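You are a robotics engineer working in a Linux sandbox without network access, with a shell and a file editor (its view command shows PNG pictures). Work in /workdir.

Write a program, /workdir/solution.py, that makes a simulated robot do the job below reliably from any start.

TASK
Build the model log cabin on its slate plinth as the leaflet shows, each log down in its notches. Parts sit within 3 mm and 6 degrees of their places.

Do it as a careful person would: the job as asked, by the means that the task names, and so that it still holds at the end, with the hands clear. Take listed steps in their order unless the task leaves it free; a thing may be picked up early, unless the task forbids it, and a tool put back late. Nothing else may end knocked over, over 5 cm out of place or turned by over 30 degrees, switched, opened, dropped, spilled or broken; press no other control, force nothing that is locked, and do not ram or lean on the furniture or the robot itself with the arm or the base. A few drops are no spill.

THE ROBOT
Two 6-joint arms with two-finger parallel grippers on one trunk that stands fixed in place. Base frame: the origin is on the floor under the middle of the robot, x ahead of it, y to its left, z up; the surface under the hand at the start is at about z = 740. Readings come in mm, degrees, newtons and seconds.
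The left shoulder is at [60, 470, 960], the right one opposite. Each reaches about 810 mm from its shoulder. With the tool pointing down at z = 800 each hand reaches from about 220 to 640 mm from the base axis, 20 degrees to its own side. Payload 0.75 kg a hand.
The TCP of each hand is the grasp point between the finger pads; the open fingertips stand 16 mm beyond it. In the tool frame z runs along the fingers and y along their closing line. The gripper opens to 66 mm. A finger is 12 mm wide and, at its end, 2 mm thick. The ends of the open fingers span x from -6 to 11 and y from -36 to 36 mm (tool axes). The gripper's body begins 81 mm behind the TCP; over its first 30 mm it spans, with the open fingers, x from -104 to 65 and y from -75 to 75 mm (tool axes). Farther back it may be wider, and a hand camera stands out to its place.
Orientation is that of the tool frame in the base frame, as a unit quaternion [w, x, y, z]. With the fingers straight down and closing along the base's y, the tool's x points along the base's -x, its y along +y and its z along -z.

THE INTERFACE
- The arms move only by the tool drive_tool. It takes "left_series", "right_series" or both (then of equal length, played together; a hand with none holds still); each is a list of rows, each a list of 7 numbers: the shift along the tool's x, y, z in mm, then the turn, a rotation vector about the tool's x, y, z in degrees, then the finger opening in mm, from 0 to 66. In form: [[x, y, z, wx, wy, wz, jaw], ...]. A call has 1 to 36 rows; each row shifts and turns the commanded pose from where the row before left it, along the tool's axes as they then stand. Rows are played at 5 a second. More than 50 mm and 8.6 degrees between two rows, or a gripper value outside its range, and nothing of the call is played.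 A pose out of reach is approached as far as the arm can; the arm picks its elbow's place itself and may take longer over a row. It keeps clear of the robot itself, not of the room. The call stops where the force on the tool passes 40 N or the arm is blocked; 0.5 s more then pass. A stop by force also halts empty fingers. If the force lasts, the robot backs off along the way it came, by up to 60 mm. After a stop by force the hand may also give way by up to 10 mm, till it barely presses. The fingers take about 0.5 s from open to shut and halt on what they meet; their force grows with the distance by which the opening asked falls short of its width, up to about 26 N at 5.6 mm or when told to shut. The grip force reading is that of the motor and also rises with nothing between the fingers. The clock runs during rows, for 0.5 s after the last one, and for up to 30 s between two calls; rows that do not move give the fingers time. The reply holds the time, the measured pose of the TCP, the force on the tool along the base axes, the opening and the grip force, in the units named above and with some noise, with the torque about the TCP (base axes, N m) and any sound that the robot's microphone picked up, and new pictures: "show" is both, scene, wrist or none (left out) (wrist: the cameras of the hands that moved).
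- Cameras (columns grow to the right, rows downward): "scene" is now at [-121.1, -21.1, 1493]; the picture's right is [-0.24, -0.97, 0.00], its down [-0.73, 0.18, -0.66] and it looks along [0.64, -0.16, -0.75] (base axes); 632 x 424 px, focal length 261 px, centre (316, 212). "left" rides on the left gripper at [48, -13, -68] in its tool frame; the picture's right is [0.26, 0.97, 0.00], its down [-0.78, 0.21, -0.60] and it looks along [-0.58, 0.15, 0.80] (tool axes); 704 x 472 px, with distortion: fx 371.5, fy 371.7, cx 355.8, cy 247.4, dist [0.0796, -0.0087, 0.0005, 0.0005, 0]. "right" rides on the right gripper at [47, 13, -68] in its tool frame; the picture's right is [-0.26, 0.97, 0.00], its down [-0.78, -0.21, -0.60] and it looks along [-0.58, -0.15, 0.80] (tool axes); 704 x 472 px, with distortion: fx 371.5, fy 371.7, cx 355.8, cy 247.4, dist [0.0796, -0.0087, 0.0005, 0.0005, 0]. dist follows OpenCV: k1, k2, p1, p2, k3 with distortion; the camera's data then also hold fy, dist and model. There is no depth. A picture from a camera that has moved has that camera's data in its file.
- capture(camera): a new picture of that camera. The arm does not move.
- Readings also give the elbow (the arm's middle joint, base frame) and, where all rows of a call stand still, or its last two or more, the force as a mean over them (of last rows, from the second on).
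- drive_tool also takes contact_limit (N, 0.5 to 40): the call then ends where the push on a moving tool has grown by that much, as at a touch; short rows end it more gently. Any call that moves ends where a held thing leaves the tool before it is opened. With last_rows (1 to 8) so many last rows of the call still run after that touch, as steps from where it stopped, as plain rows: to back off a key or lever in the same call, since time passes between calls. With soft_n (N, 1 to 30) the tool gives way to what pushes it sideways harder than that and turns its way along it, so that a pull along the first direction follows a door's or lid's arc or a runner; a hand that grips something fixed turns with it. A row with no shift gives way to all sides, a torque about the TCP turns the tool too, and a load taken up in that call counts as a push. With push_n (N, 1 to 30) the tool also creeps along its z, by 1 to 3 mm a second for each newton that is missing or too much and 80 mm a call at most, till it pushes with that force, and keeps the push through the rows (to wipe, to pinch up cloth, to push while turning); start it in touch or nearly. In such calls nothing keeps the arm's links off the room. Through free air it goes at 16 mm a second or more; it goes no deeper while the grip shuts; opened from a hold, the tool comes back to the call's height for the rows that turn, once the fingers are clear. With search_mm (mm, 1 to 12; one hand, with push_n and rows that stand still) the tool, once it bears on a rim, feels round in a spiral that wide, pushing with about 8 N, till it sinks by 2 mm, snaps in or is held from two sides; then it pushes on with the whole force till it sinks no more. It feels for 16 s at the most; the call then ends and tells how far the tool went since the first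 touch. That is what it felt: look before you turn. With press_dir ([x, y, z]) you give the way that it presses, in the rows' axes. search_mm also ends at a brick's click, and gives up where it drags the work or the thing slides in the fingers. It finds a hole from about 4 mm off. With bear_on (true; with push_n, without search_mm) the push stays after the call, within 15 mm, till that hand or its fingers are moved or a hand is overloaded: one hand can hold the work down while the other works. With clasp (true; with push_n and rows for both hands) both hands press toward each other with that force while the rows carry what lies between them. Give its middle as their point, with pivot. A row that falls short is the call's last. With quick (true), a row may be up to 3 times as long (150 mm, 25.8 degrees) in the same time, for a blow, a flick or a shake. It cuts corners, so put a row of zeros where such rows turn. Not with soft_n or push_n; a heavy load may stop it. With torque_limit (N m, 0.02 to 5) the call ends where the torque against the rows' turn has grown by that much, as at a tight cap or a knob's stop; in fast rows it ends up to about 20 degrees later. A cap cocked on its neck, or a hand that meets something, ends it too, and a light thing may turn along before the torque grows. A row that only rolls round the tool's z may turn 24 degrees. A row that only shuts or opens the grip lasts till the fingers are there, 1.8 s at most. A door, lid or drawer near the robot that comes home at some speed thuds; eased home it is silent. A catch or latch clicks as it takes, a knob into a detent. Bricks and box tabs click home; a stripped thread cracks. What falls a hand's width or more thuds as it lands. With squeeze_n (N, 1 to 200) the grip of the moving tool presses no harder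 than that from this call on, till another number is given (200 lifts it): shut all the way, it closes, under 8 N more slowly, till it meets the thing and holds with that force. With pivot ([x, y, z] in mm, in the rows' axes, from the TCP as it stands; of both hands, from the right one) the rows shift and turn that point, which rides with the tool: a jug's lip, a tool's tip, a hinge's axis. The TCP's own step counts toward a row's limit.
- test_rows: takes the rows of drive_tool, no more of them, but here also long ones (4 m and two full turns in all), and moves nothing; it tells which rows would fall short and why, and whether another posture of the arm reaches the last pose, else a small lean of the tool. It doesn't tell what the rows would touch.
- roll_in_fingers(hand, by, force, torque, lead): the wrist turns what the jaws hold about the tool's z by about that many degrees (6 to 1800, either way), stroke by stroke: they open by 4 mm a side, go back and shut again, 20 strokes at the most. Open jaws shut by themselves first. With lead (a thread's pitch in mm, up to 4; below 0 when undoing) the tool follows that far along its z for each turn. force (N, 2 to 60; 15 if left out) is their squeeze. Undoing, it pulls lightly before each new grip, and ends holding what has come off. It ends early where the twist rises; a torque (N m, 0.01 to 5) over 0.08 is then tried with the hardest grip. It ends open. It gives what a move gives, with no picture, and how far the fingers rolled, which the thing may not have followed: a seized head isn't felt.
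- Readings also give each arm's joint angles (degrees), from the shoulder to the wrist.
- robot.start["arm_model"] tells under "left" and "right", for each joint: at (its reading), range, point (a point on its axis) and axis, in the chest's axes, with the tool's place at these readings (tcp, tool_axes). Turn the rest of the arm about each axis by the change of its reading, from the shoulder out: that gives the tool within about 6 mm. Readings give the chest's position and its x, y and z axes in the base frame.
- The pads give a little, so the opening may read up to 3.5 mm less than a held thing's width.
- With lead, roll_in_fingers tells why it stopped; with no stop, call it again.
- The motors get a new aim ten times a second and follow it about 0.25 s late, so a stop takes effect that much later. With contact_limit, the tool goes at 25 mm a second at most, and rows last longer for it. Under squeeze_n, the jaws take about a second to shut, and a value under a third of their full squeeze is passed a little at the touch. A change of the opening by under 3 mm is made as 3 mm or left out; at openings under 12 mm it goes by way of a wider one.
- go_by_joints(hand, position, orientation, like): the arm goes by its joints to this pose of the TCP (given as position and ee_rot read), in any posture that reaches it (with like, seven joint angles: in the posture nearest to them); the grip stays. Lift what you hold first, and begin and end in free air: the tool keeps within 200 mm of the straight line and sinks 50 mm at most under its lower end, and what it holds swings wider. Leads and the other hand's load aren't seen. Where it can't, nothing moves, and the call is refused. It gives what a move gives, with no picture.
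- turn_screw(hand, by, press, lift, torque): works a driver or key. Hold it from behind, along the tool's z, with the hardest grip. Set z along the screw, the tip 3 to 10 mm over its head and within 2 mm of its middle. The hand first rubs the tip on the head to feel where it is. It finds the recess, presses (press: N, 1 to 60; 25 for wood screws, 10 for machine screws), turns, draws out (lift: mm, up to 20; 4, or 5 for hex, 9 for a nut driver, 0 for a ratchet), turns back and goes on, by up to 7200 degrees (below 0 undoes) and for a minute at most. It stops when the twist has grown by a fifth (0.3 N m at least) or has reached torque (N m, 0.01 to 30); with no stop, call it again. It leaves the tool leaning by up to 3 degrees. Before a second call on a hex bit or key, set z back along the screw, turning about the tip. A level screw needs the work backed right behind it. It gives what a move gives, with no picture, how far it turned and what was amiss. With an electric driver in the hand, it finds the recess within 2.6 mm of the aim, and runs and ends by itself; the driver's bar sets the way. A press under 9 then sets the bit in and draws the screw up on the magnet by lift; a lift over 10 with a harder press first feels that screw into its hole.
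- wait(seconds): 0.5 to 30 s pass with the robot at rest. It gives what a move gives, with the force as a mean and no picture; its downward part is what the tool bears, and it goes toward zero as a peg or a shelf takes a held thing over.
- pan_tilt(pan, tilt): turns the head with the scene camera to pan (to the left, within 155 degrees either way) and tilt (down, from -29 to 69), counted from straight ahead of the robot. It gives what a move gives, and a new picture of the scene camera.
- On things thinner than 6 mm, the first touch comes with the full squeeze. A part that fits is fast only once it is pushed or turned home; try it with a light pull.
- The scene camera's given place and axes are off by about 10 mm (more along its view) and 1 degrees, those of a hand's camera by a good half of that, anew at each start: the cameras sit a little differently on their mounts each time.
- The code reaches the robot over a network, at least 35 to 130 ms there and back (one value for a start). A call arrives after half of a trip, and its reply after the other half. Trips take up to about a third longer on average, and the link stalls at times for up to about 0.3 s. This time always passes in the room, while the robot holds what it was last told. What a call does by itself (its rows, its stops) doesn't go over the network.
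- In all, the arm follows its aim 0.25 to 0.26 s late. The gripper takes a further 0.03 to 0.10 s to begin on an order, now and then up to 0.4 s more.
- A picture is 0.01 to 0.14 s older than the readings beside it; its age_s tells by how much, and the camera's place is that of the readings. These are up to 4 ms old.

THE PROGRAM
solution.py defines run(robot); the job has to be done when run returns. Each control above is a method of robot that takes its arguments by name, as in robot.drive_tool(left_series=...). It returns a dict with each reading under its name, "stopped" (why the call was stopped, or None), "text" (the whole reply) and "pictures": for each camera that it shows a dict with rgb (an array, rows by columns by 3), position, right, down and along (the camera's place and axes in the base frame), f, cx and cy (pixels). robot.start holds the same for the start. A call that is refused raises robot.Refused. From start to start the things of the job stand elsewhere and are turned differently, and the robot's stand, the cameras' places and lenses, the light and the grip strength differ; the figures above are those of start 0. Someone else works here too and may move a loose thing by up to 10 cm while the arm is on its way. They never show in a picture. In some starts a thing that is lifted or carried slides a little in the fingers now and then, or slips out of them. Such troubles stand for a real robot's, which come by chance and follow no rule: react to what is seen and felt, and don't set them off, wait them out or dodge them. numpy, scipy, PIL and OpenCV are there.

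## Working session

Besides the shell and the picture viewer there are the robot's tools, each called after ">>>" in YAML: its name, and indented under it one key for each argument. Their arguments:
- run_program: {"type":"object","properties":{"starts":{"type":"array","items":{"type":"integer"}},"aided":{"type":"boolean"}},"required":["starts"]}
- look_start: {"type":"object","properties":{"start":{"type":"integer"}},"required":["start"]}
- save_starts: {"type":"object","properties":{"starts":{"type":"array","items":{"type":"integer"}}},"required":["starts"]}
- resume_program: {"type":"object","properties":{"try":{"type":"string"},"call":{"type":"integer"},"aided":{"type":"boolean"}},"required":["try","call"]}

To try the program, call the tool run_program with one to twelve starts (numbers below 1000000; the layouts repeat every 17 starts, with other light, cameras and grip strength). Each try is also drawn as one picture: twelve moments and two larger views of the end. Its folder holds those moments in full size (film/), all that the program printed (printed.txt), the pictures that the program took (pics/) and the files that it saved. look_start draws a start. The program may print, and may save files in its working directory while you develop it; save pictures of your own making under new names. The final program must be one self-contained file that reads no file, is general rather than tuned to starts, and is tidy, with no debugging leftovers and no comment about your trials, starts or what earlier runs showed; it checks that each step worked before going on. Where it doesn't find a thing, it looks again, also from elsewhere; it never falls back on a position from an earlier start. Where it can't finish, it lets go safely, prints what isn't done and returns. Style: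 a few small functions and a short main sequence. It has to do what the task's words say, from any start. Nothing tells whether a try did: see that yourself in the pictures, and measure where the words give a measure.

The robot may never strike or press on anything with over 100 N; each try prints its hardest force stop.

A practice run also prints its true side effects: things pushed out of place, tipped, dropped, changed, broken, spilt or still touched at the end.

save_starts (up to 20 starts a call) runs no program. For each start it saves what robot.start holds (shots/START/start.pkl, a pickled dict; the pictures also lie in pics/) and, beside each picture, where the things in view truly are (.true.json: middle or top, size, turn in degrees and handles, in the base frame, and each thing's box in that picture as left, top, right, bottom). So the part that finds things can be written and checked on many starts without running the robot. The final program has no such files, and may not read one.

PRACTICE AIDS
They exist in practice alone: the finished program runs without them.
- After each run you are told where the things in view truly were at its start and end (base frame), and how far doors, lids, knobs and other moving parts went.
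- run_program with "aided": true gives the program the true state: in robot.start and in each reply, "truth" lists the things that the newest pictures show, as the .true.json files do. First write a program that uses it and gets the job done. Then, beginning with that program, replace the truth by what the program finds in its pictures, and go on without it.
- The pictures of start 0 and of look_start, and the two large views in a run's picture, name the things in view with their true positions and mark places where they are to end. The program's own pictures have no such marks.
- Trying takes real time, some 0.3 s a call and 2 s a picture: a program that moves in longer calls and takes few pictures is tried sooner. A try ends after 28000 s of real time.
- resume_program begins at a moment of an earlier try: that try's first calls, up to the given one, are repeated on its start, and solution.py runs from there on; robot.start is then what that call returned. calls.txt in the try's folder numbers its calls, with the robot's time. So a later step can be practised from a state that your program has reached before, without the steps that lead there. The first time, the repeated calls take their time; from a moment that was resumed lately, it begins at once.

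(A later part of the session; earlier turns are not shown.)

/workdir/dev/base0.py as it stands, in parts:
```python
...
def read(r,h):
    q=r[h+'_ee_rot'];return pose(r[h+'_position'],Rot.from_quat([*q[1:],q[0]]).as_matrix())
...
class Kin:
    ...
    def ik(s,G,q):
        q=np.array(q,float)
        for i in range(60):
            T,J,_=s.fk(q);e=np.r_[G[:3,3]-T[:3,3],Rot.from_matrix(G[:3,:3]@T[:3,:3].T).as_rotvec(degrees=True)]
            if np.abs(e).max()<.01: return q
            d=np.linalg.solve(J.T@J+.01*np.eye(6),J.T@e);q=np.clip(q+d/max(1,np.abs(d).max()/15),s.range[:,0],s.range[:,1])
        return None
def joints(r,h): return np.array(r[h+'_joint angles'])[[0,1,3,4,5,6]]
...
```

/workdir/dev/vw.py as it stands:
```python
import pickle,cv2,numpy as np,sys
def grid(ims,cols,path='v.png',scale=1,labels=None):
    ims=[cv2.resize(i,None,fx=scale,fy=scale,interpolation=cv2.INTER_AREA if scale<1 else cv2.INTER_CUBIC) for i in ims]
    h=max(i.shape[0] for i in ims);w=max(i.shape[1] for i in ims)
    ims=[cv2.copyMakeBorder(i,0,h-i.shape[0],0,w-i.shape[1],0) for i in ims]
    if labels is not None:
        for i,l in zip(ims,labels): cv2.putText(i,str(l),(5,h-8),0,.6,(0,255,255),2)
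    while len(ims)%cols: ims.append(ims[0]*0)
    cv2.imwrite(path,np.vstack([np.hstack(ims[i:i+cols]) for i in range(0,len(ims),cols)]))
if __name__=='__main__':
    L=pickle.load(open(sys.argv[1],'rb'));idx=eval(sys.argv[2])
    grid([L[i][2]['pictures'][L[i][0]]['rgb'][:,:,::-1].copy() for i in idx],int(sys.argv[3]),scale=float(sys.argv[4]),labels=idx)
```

View /workdir/dev/v.png

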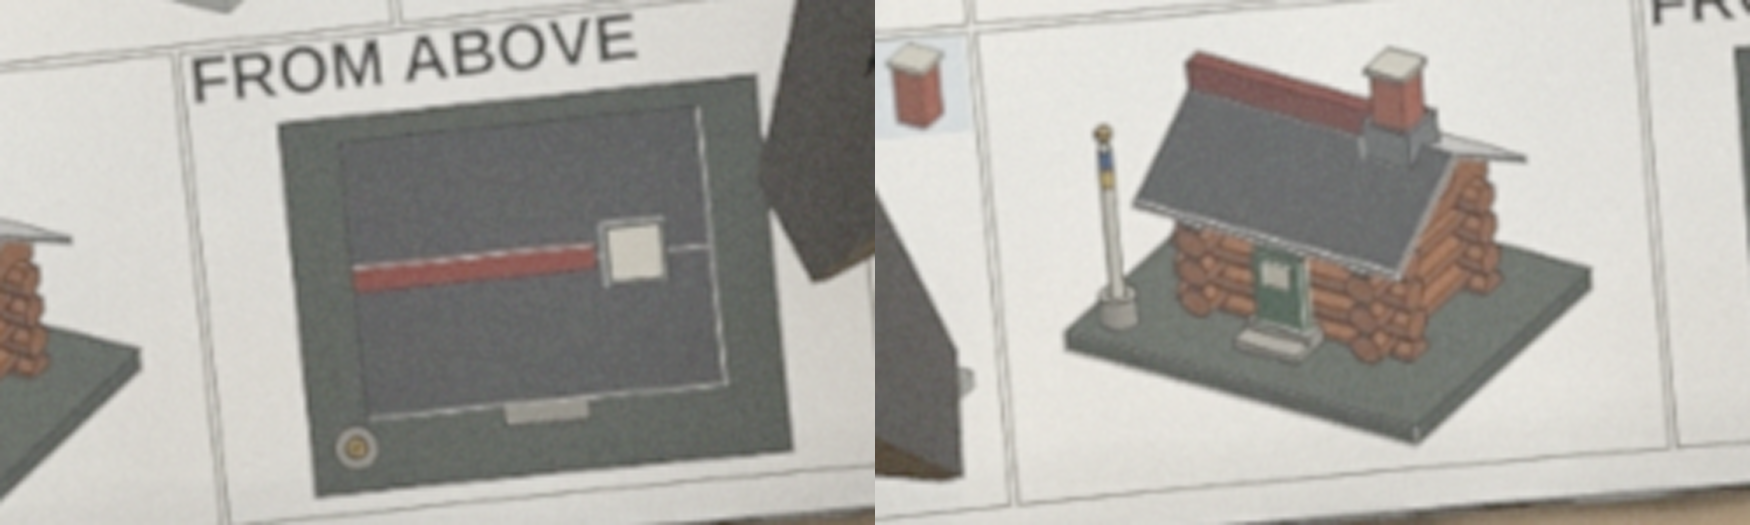

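View /workdir/dev/m0.png

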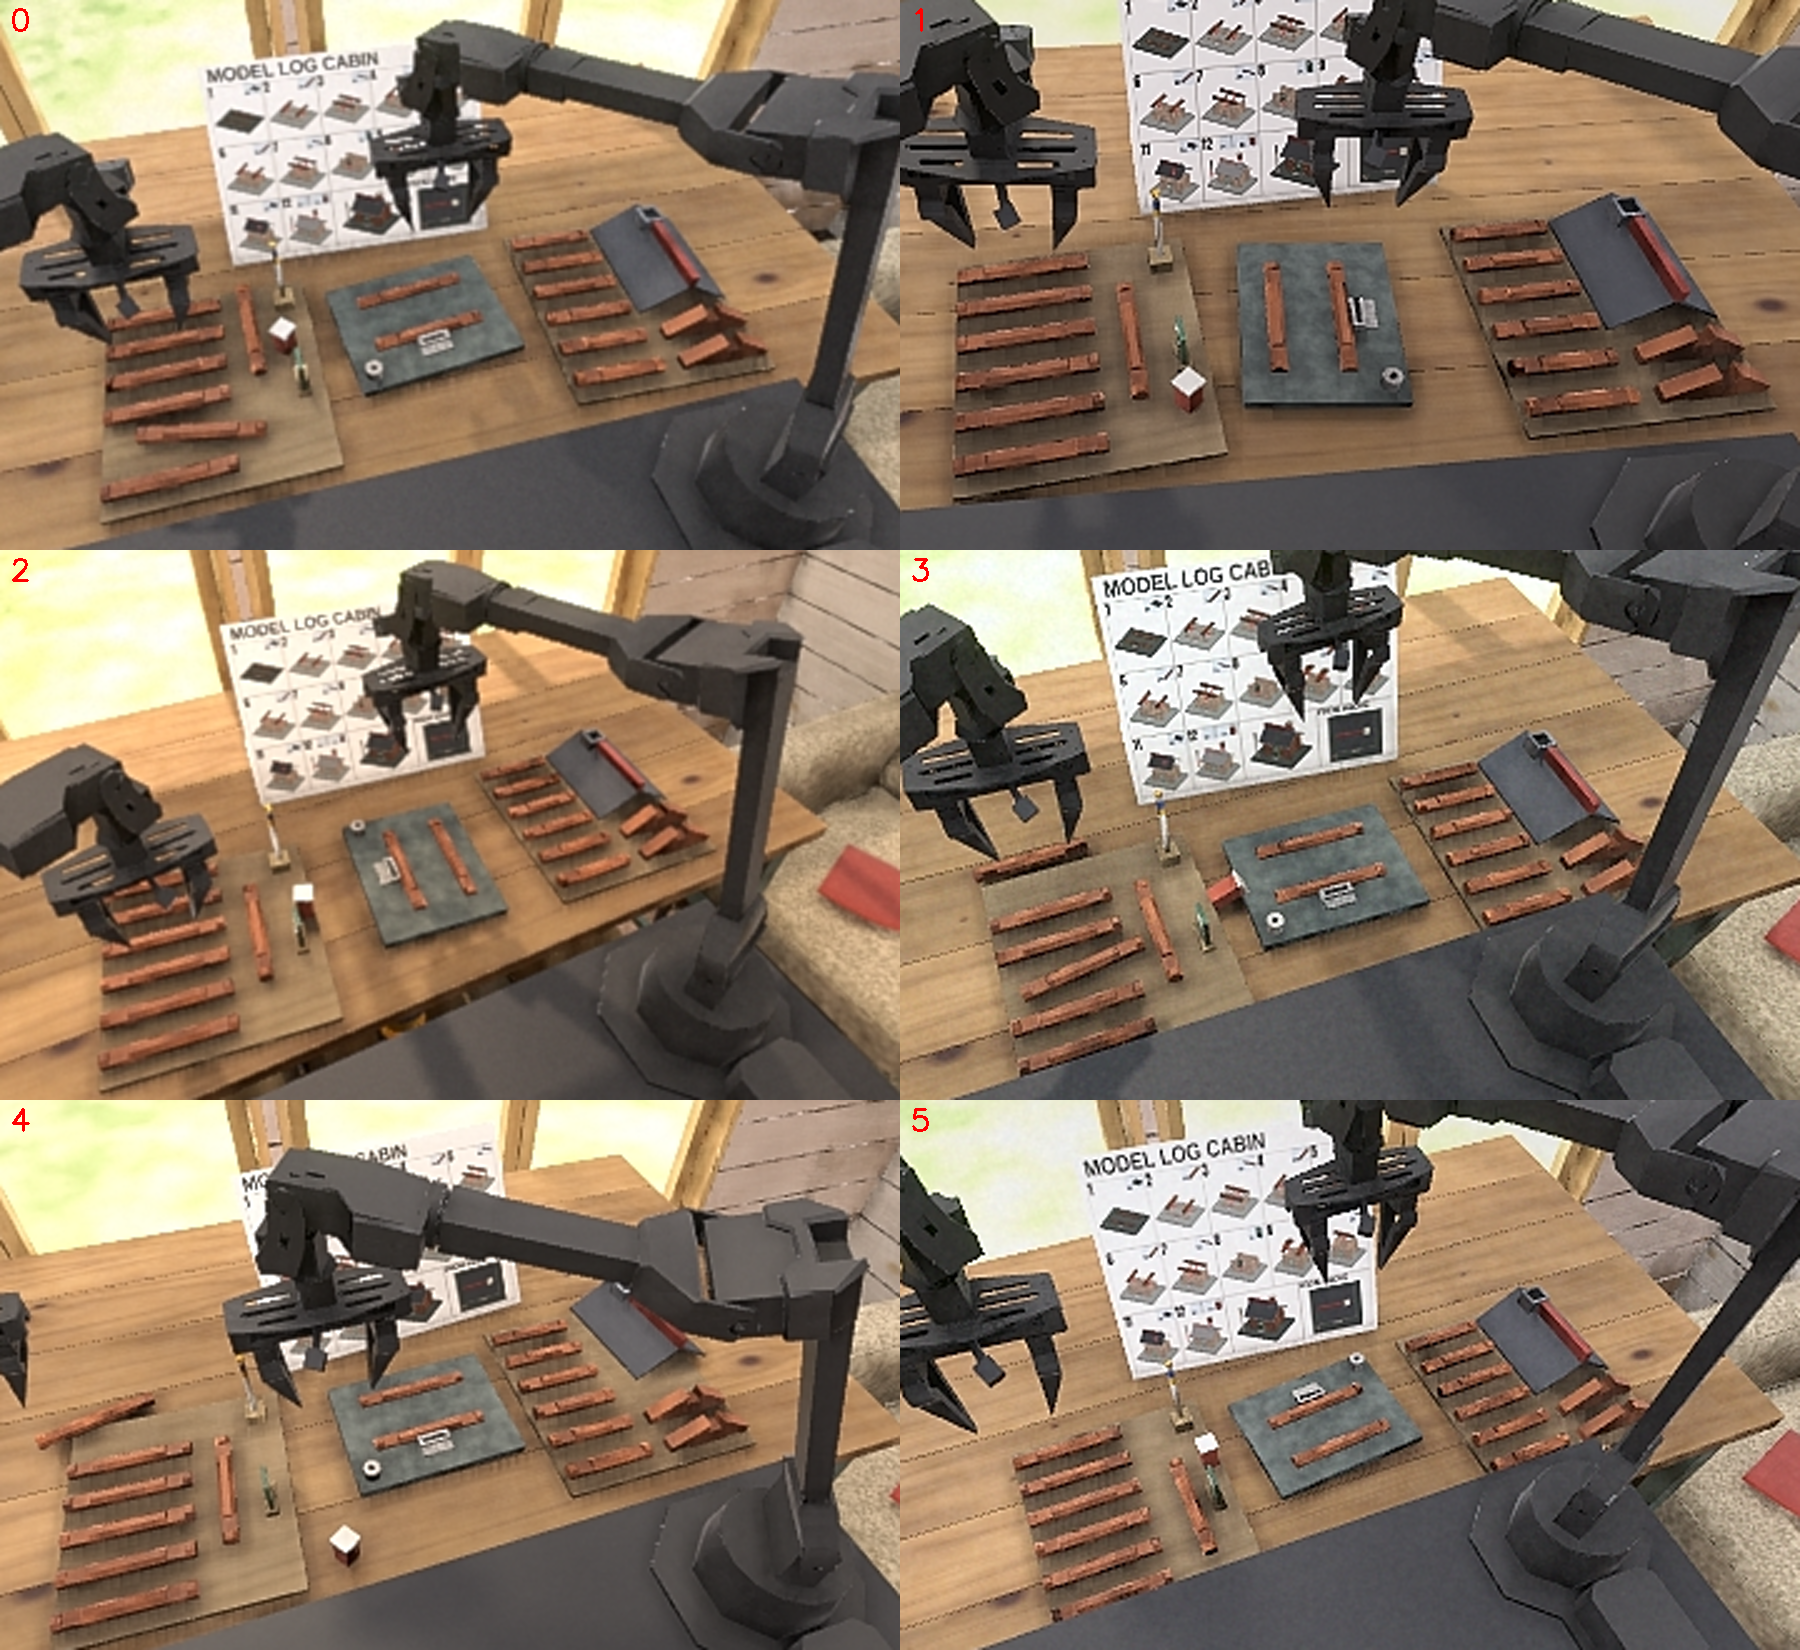

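View /workdir/dev/m1.png

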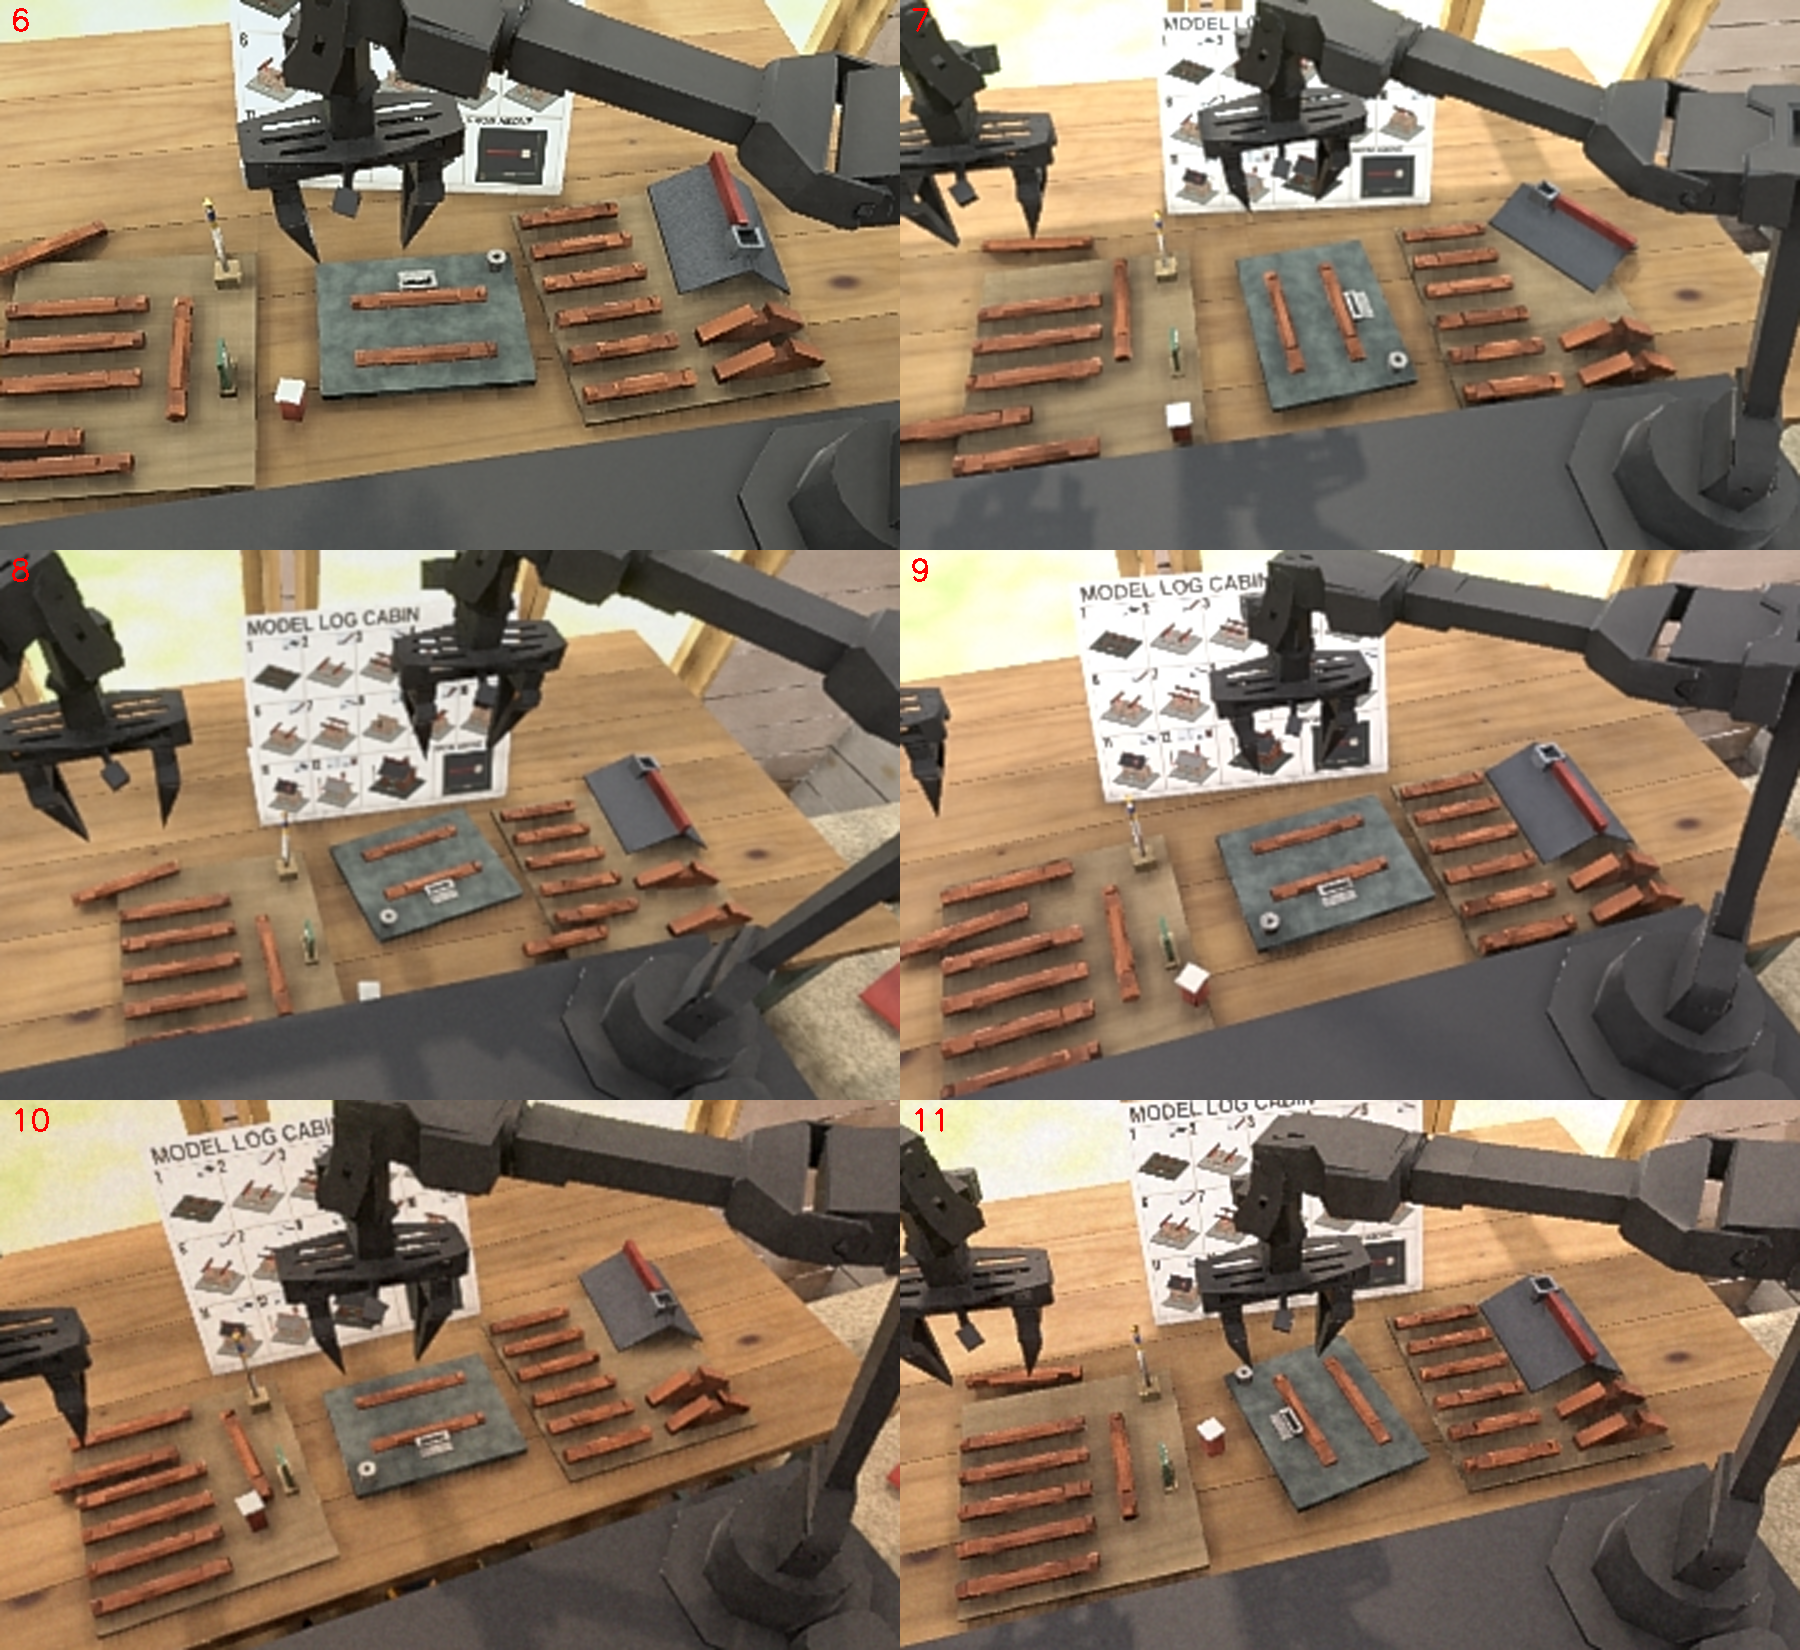

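View /workdir/dev/m2.png

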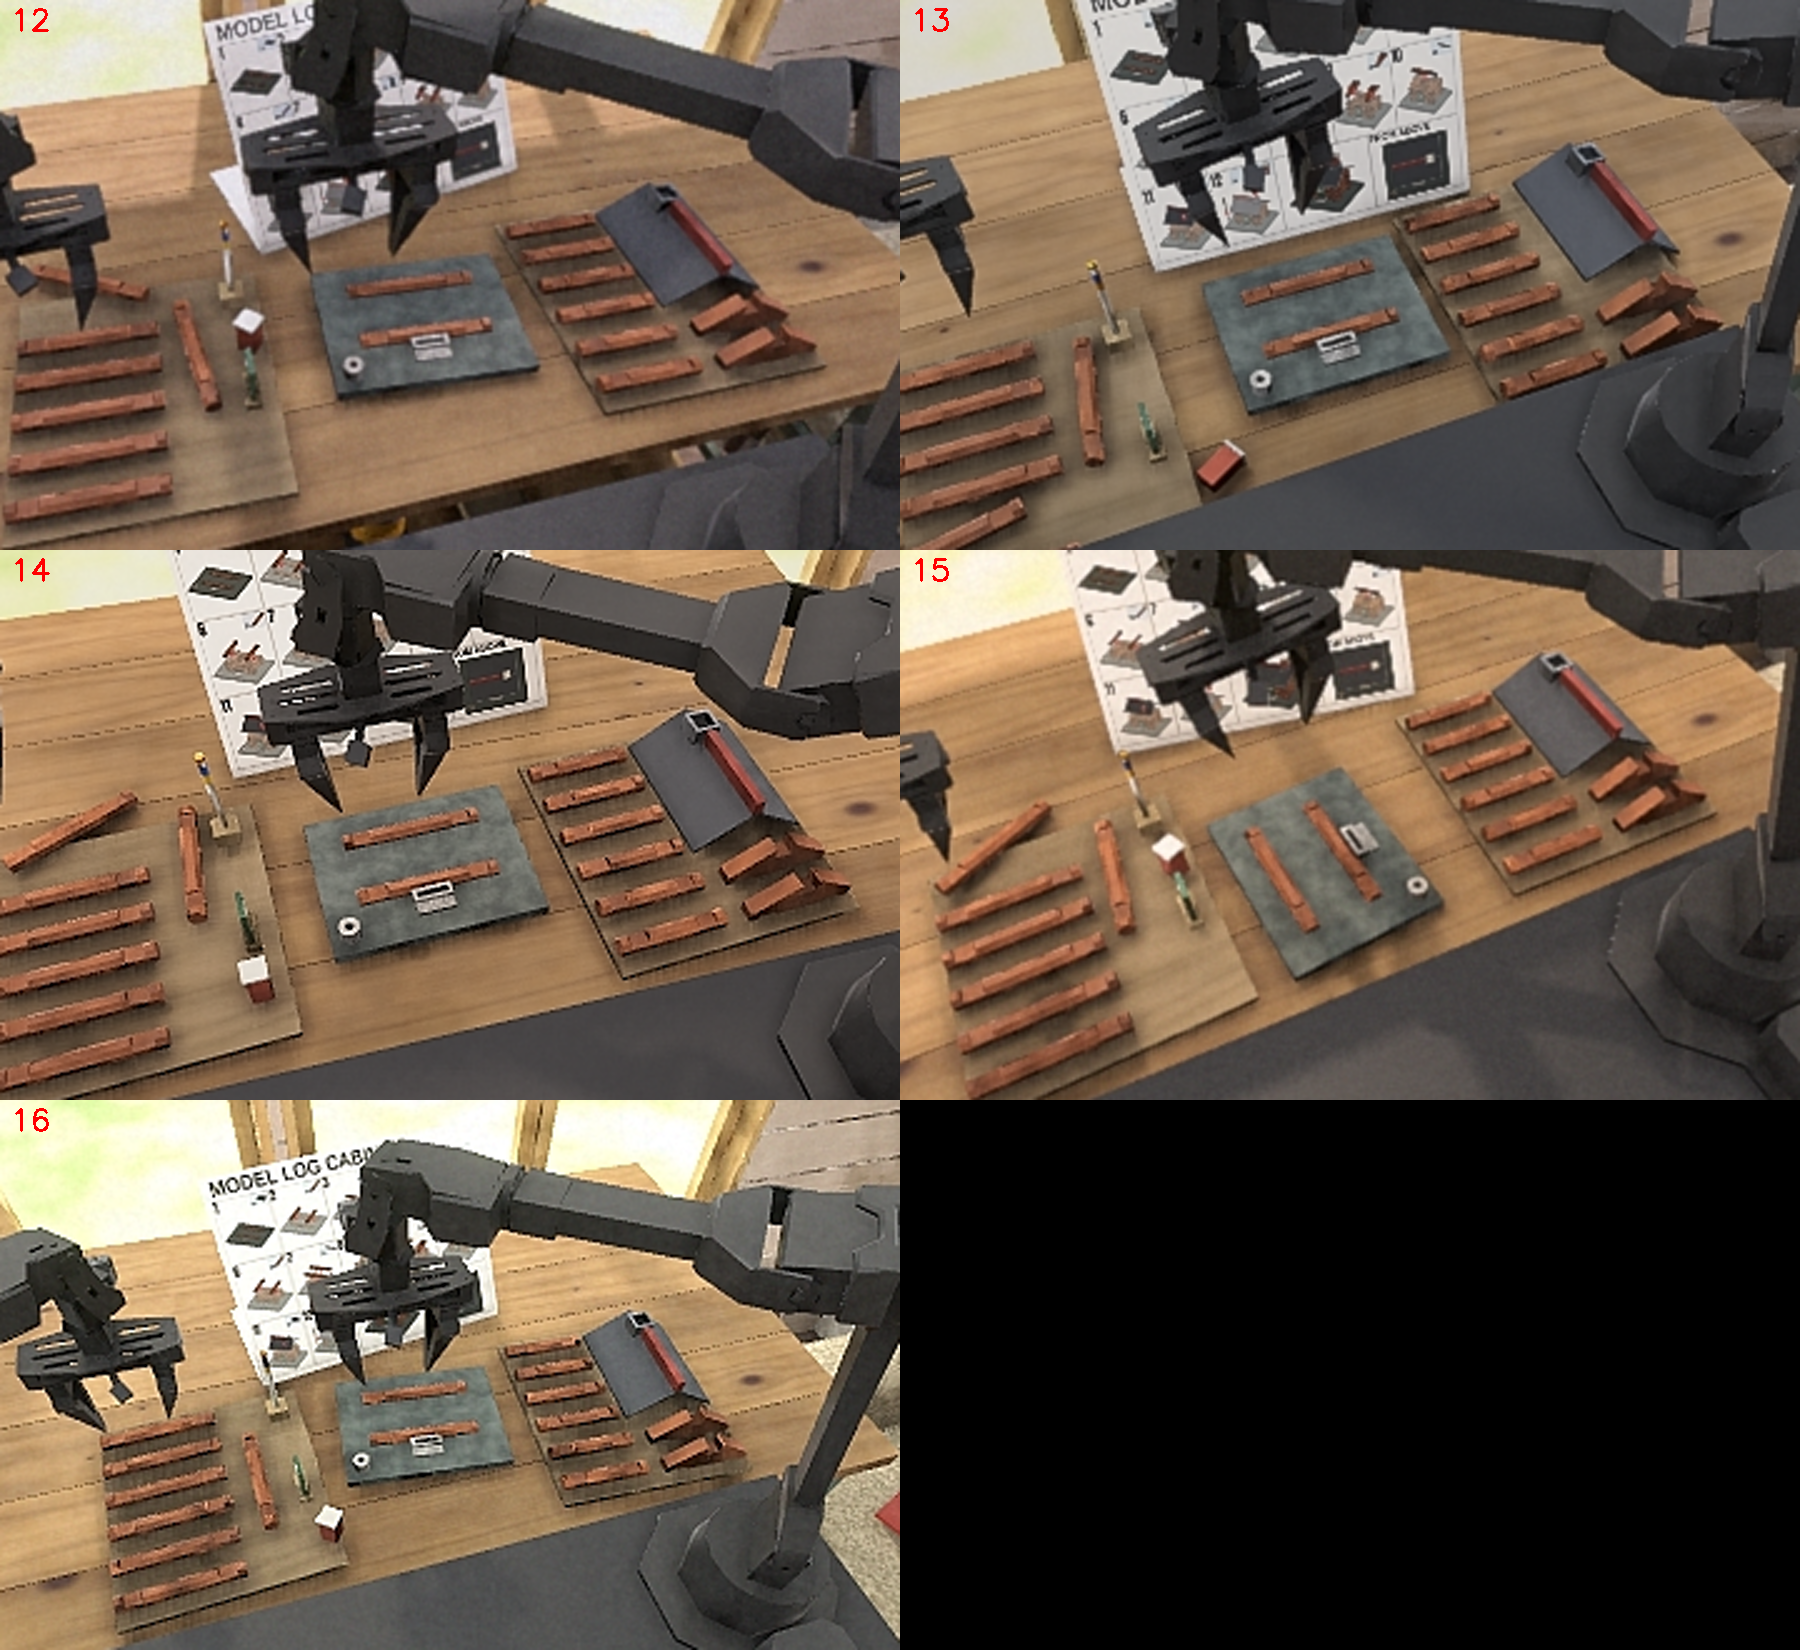

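```bash
cd /workdir/dev && python -c "
import pickle,cv2,numpy as np,base0
from vw import grid
np.set_printoptions(suppress=True,linewidth=170,precision=2)
L=pickle.load(open('../runs/005_start0/log.pkl','rb'))
ims=[l[2]['pictures']['left']['rgb'][:,:,::-1].copy() for l in L[9:] if 'left' in l[2]['pictures']]
g=lambda a:(255*(a/255.)**.6).astype(np.uint8)
grid([g(i) for i in ims]+[L[5][2]['pictures']['right']['rgb'][:,:,::-1].copy()],3,scale=.7)
st=pickle.load(open('../shots/1/start.pkl','rb'))
print(st['arm_model']['right']); print(st['arm_model']['left']['at'],st['arm_model']['left']['range'],st['arm_model']['left']['axis'])
K=base0.Kin(st,'right')
L=pickle.load(open('../runs/006_start1/log.pkl','rb'))
for i,(h,c,r) in enumerate(L):
    if i in list(range(86,90))+list(range(110,114))+list(range(122,128))+list(range(134,171)):
        q=K.ik(base0.read(r,h),base0.joints(r,h));qc=K.ik(c,q)
        print(i,c[:3,3],np.array(r[h+'_position']),qc-q,r[h+'_wrist_force'])
print(r['text'])
"
```

```text
{'at': [37.9, 15.72, 0.0, 84.24, -0.07, 81.33, 37.63], 'range': [[-175.0, 175.0], [-104.0, 70.0], [0.0, 0.0], [2.0, 178.0], [-175.0, 175.0], [-105.0, 126.0], [-175.0, 175.0]], 'point': [[60.0, -470.0, -48.1], [60.0, -470.0, 0.0], [60.0, -470.0, 0.0], [169.4, -384.9, 272.7], [324.8, -263.9, 238.1], [402.5, -203.4, 220.8], [400.7, -204.9, 116.1]], 'axis': [[0.0, 0.0, 1.0], [-0.6142, 0.7891, 0.0], [0.0, 0.0, 0.0], [-0.6142, 0.7891, 0.0], [0.7772, 0.605, -0.1729], [-0.6144, 0.789, -0.0012], [-0.0171, -0.0148, -0.9997]], 'slides': [False, False, False, False, False, False, False], 'tcp': [399.2, -206.3, 21.1], 'tool_axes': [[-0.9999, -0.004, 0.0164], [-0.0042, 0.9999, -0.0147], [-0.0163, -0.0148, -0.9998]]}
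[51.82, 16.41, 0.0, 74.59, 0.05, 90.36, 51.51] [[-175.0, 175.0], [-104.0, 70.0], [0.0, 0.0], [2.0, 178.0], [-175.0, 175.0], [-105.0, 126.0], [-175.0, 175.0]] [[0.0, 0.0, -1.0], [0.7861, 0.6181, 0.0], [0.0, 0.0, 0.0], [0.7861, 0.6181, 0.0], [-0.6181, 0.7859, 0.0175], [0.7861, 0.6182, -0.001], [0.0155, -0.0182, 0.9997]]
86 [ 430. -200.  850.] [ 427.4 -195.9  844.7] [-0.67 -0.96  0.53  0.17 -0.27 -0.65] [6.6, 4.7, -1.9]
87 [ 430. -200.  850.] [ 427.3 -196.   844.7] [-0.67 -0.94  0.48  0.17 -0.25 -0.65] [6.6, 5.3, -2.1]
88 [ 430. -200.  850.] [ 427.3 -196.   844.7] [-0.67 -0.94  0.48  0.17 -0.25 -0.65] [6.0, 4.9, -1.4]
89 [ 430. -200.  850.] [ 427.3 -196.   844.7] [-0.67 -0.94  0.48  0.17 -0.25 -0.65] [5.8, 5.4, -1.4]
110 [ 430.01 -200.    850.  ] [ 427.2 -196.   844.8] [-0.68 -0.91  0.46  0.17 -0.26 -0.65] [6.4, 5.7, -2.0]
111 [ 430.01 -200.    850.  ] [ 427.2 -196.   844.8] [-0.68 -0.91  0.46  0.17 -0.26 -0.85] [2.4, 3.7, -2.0]
112 [ 430.01 -200.    850.  ] [ 427.2 -196.   844.8] [-0.68 -0.91  0.46  0.17 -0.26 -0.65] [2.9, 3.7, -2.0]
113 [ 430.01 -200.    850.  ] [ 427.2 -196.   844.8] [-0.68 -0.91  0.46  0.17 -0.26 -0.85] [3.6, 3.0, -0.6]
122 [ 430.01 -200.    850.  ] [ 428.  -197.1  844.8] [-0.51 -0.91  0.46  0.17 -0.26 -0.49] [0.0, 1.2, -2.4]
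123 [ 430.01 -200.    850.  ] [ 428.6 -198.   844.6] [-0.38 -0.92  0.43  0.19 -0.22 -0.54] [2.9, 2.9, -2.2]
124 [ 430.01 -200.    850.  ] [ 428.6 -198.   844.6] [-0.33 -0.92  0.42  0.05 -0.2   0.22] [2.3, 2.9, -1.5]
125 [ 430.01 -200.    850.  ] [ 428.6 -198.   844.6] [-0.38 -0.92  0.43  0.19 -0.22 -0.38] [2.7, 2.6, -2.4]
126 [ 430.01 -200.    850.  ] [ 428.6 -198.   844.6] [-0.37 -0.92  0.43  0.18 -0.22  0.21] [2.4, 2.5, -2.1]
127 [ 430.01 -200.    850.  ] [ 428.5 -197.9  844.6] [-0.4  -0.92  0.42  0.19 -0.21 -0.3 ] [2.5, 2.6, -1.3]
134 [ 430.01 -200.    850.  ] [ 428.7 -199.2  844.6] [-0.19 -0.88  0.35  0.03 -0.29  0.21] [3.1, 2.6, -2.5]
135 [ 429.81 -200.15  850.  ] [ 428.7 -199.2  844.6] [-0.19 -0.92  0.43  0.03 -0.32  0.21] [3.2, 2.2, -1.7]
136 [ 429.61 -200.3   850.  ] [ 428.9 -199.1  844.6] [-0.19 -0.93  0.45  0.05 -0.21  0.2 ] [5.9, 4.4, -2.4]
137 [ 429.41 -200.45  850.  ] [ 428.9 -199.1  844.6] [-0.19 -0.97  0.52  0.05 -0.25  0.2 ] [3.7, 2.7, -1.7]
138 [ 429.21 -200.6   850.  ] [ 428.9 -199.1  844.6] [-0.19 -1.02  0.59  0.05 -0.28  0.2 ] [3.8, 3.4, -1.9]
139 [ 429.01 -200.75  850.  ] [ 428.9 -199.1  844.6] [-0.19 -1.06  0.67  0.05 -0.31  0.2 ] [3.4, 2.8, -2.0]
140 [ 428.81 -200.9   850.  ] [ 428.9 -199.1  844.6] [-0.19 -1.1   0.74  0.05 -0.34  0.2 ] [4.9, 2.8, -1.0]
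141 [ 428.61 -201.05  850.  ] [ 428.9 -199.1  844.6] [-0.19 -1.14  0.81  0.05 -0.37  0.2 ] [5.2, 3.5, -3.1]
142 [ 428.41 -201.2   850.  ] [ 428.4 -199.3  843.8] [-0.16 -1.16  0.68 -0.08 -0.2   0.29] [6.7, 5.5, -1.8]
143 [ 428.21 -201.35  850.  ] [ 428.4 -199.3  843.8] [-0.16 -1.21  0.75 -0.08 -0.23  0.29] [5.9, 3.0, -1.5]
144 [ 428.01 -201.5   850.  ] [ 428.4 -199.3  843.8] [-0.16 -1.25  0.82 -0.08 -0.26  0.29] [5.0, 3.7, -1.5]
145 [ 427.81 -201.65  850.  ] [ 428.1 -199.5  843.8] [-0.21 -1.24  0.8   0.05 -0.26  0.18] [6.4, 4.8, -2.0]
146 [ 427.61 -201.8   850.  ] [ 428.4 -199.6  844.9] [-0.19 -1.14  0.87  0.06 -0.31  0.2 ] [6.7, 4.5, -1.8]
147 [ 427.41 -201.95  850.  ] [ 428.4 -199.6  844.9] [-0.14 -1.17  0.93 -0.07 -0.33  0.31] [5.9, 4.9, -1.8]
148 [ 427.21 -202.1   850.  ] [ 428.4 -199.6  844.9] [-0.14 -1.21  1.   -0.07 -0.36  0.31] [6.4, 5.2, -2.6]
149 [ 427.01 -202.25  850.  ] [ 428.4 -199.6  844.9] [-0.14 -1.25  1.07 -0.07 -0.39  0.3 ] [6.0, 5.0, -2.4]
150 [ 426.81 -202.4   850.  ] [ 428.4 -199.6  844.9] [-0.14 -1.29  1.14 -0.07 -0.42  0.3 ] [6.2, 4.6, -2.4]
151 [ 426.61 -202.55  850.  ] [ 427.5 -199.9  845.2] [-0.17 -1.22  1.08 -0.08 -0.54  0.28] [5.9, 4.3, -1.3]
152 [ 426.41 -202.7   850.  ] [ 427.4 -200.   844.8] [-0.17 -1.28  1.09 -0.08 -0.49  0.28] [5.8, 4.9, -2.1]
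153 [ 426.21 -202.85  850.  ] [ 427.4 -200.   844.8] [-0.17 -1.32  1.16 -0.08 -0.52  0.28] [5.8, 3.5, -1.7]
154 [ 426.01 -203.    850.  ] [ 426.8 -200.5  844.5] [-0.16 -1.26  0.99 -0.08 -0.41  0.29] [5.7, 5.4, -1.5]
155 [ 425.81 -203.15  850.  ] [ 426.8 -200.5  844.5] [-0.17 -1.3   1.06 -0.08 -0.44  0.29] [6.0, 4.1, -2.3]
156 [ 425.61 -203.3   850.  ] [ 426.8 -200.5  844.5] [-0.17 -1.34  1.14 -0.08 -0.47  0.29] [6.0, 4.9, -2.3]
157 [ 425.41 -203.45  850.  ] [ 426.2 -201.   843.8] [-0.16 -1.32  0.94 -0.08 -0.3   0.29] [6.4, 4.4, -2.0]
158 [ 425.21 -203.6   850.  ] [ 425.6 -201.4  844.5] [-0.16 -1.18  0.84 -0.08 -0.35  0.29] [6.1, 5.3, -1.7]
159 [ 425.21 -203.6   849.  ] [ 425.9 -201.2  844.5] [-0.17 -1.01  0.78 -0.05 -0.22  0.27] [4.4, 3.8, -1.6]
160 [ 425.21 -203.6   848.  ] [ 425.9 -201.2  844.5] [-0.17 -0.92  0.83 -0.05 -0.37  0.27] [4.2, 3.2, -1.6]
161 [ 425.21 -203.6   847.  ] [ 426.7 -200.7  844.3] [-0.17 -0.87  0.92 -0.03 -0.28  0.1 ] [3.3, 3.1, -1.0]
162 [ 425.21 -203.6   846.  ] [ 426.9 -200.6  843.9] [-0.22 -0.79  0.91  0.11 -0.25 -0.02] [5.0, 2.9, 0.1]
163 [ 425.21 -203.6   845.  ] [ 427.  -200.5  843.9] [-0.23 -0.71  1.01  0.11 -0.42 -0.02] [3.5, 3.3, -0.1]
164 [ 425.21 -203.6   844.  ] [ 427.  -200.5  843.9] [-0.23 -0.62  1.06  0.11 -0.57 -0.02] [3.8, 2.3, 0.5]
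165 [ 425.21 -203.6   843.  ] [ 426.9 -200.7  843.2] [-0.17 -0.48  0.89 -0.   -0.41  0.09] [2.7, 1.8, -0.6]
166 [ 425.21 -203.6   842.  ] [ 426.8 -200.8  842.7] [-0.17 -0.35  0.76  0.01 -0.31  0.08] [2.8, 3.2, 0.7]
167 [ 425.21 -203.6   841.  ] [ 426.8 -200.8  842.7] [-0.17 -0.25  0.82  0.01 -0.45  0.08] [3.2, 3.2, 0.8]
168 [ 425.21 -203.6   840.  ] [ 426.2 -201.3  841. ] [-0.17 -0.18  0.55  0.01 -0.24  0.09] [3.1, 1.5, 0.2]
169 [ 425.21 -203.6   839.  ] [ 426.2 -201.3  841. ] [-0.17 -0.09  0.6   0.01 -0.4   0.09] [0.5, 0.2, -0.1]
170 [ 425.21 -203.6   838.  ] [ 426.5 -201.1  841. ] [-0.17  0.01  0.65  0.03 -0.43  0.08] [0.1, 0.2, 1.8]
time: 234.8
left_position: [330.8, 280.5, 959.6]
left_ee_rot: [-0.005, -0.002, 1.0, -0.002]
left_wrist_force: [4.8, -3.0, 1.0]
left_mean force: [4.01, -3.69, 0.33]
left_ft_torque: [0.08, 0.02, 0.07]
left_finger_gap: 66.0
left_grip_force: 0.1
left_joint angles: [34.6, -1.8, 0.0, 111.8, 0.6, 70.4, 34.6]
left_elbow: [101.0, 442.2, 1262.1]
right_position: [426.5, -201.1, 841.0]
right_ee_rot: [0.002, -0.502, 0.865, 0.0]
right_wrist_force: [0.1, 0.2, 1.8]
right_mean force: [0.3, 0.33, 0.72]
right_ft_torque: [-0.07, 0.05, 0.12]
right_finger_gap: 66.0
right_grip_force: 0.1
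right_joint angles: [36.3, 28.7, 0.0, 92.1, 0.0, 59.1, -24.1]
right_elbow: [218.0, -354.0, 1194.9]
right joints allow a turn about the tool's z of: [200.0, -150.0]
chest position: [-0.1, 0.1, 959.9]
chest axes: [[1.0, 0.0, 0.0], [0.0, 1.0, 0.0], [0.0, 0.0, 1.0]]
head pan, tilt: [-5.2, 52.0]
```

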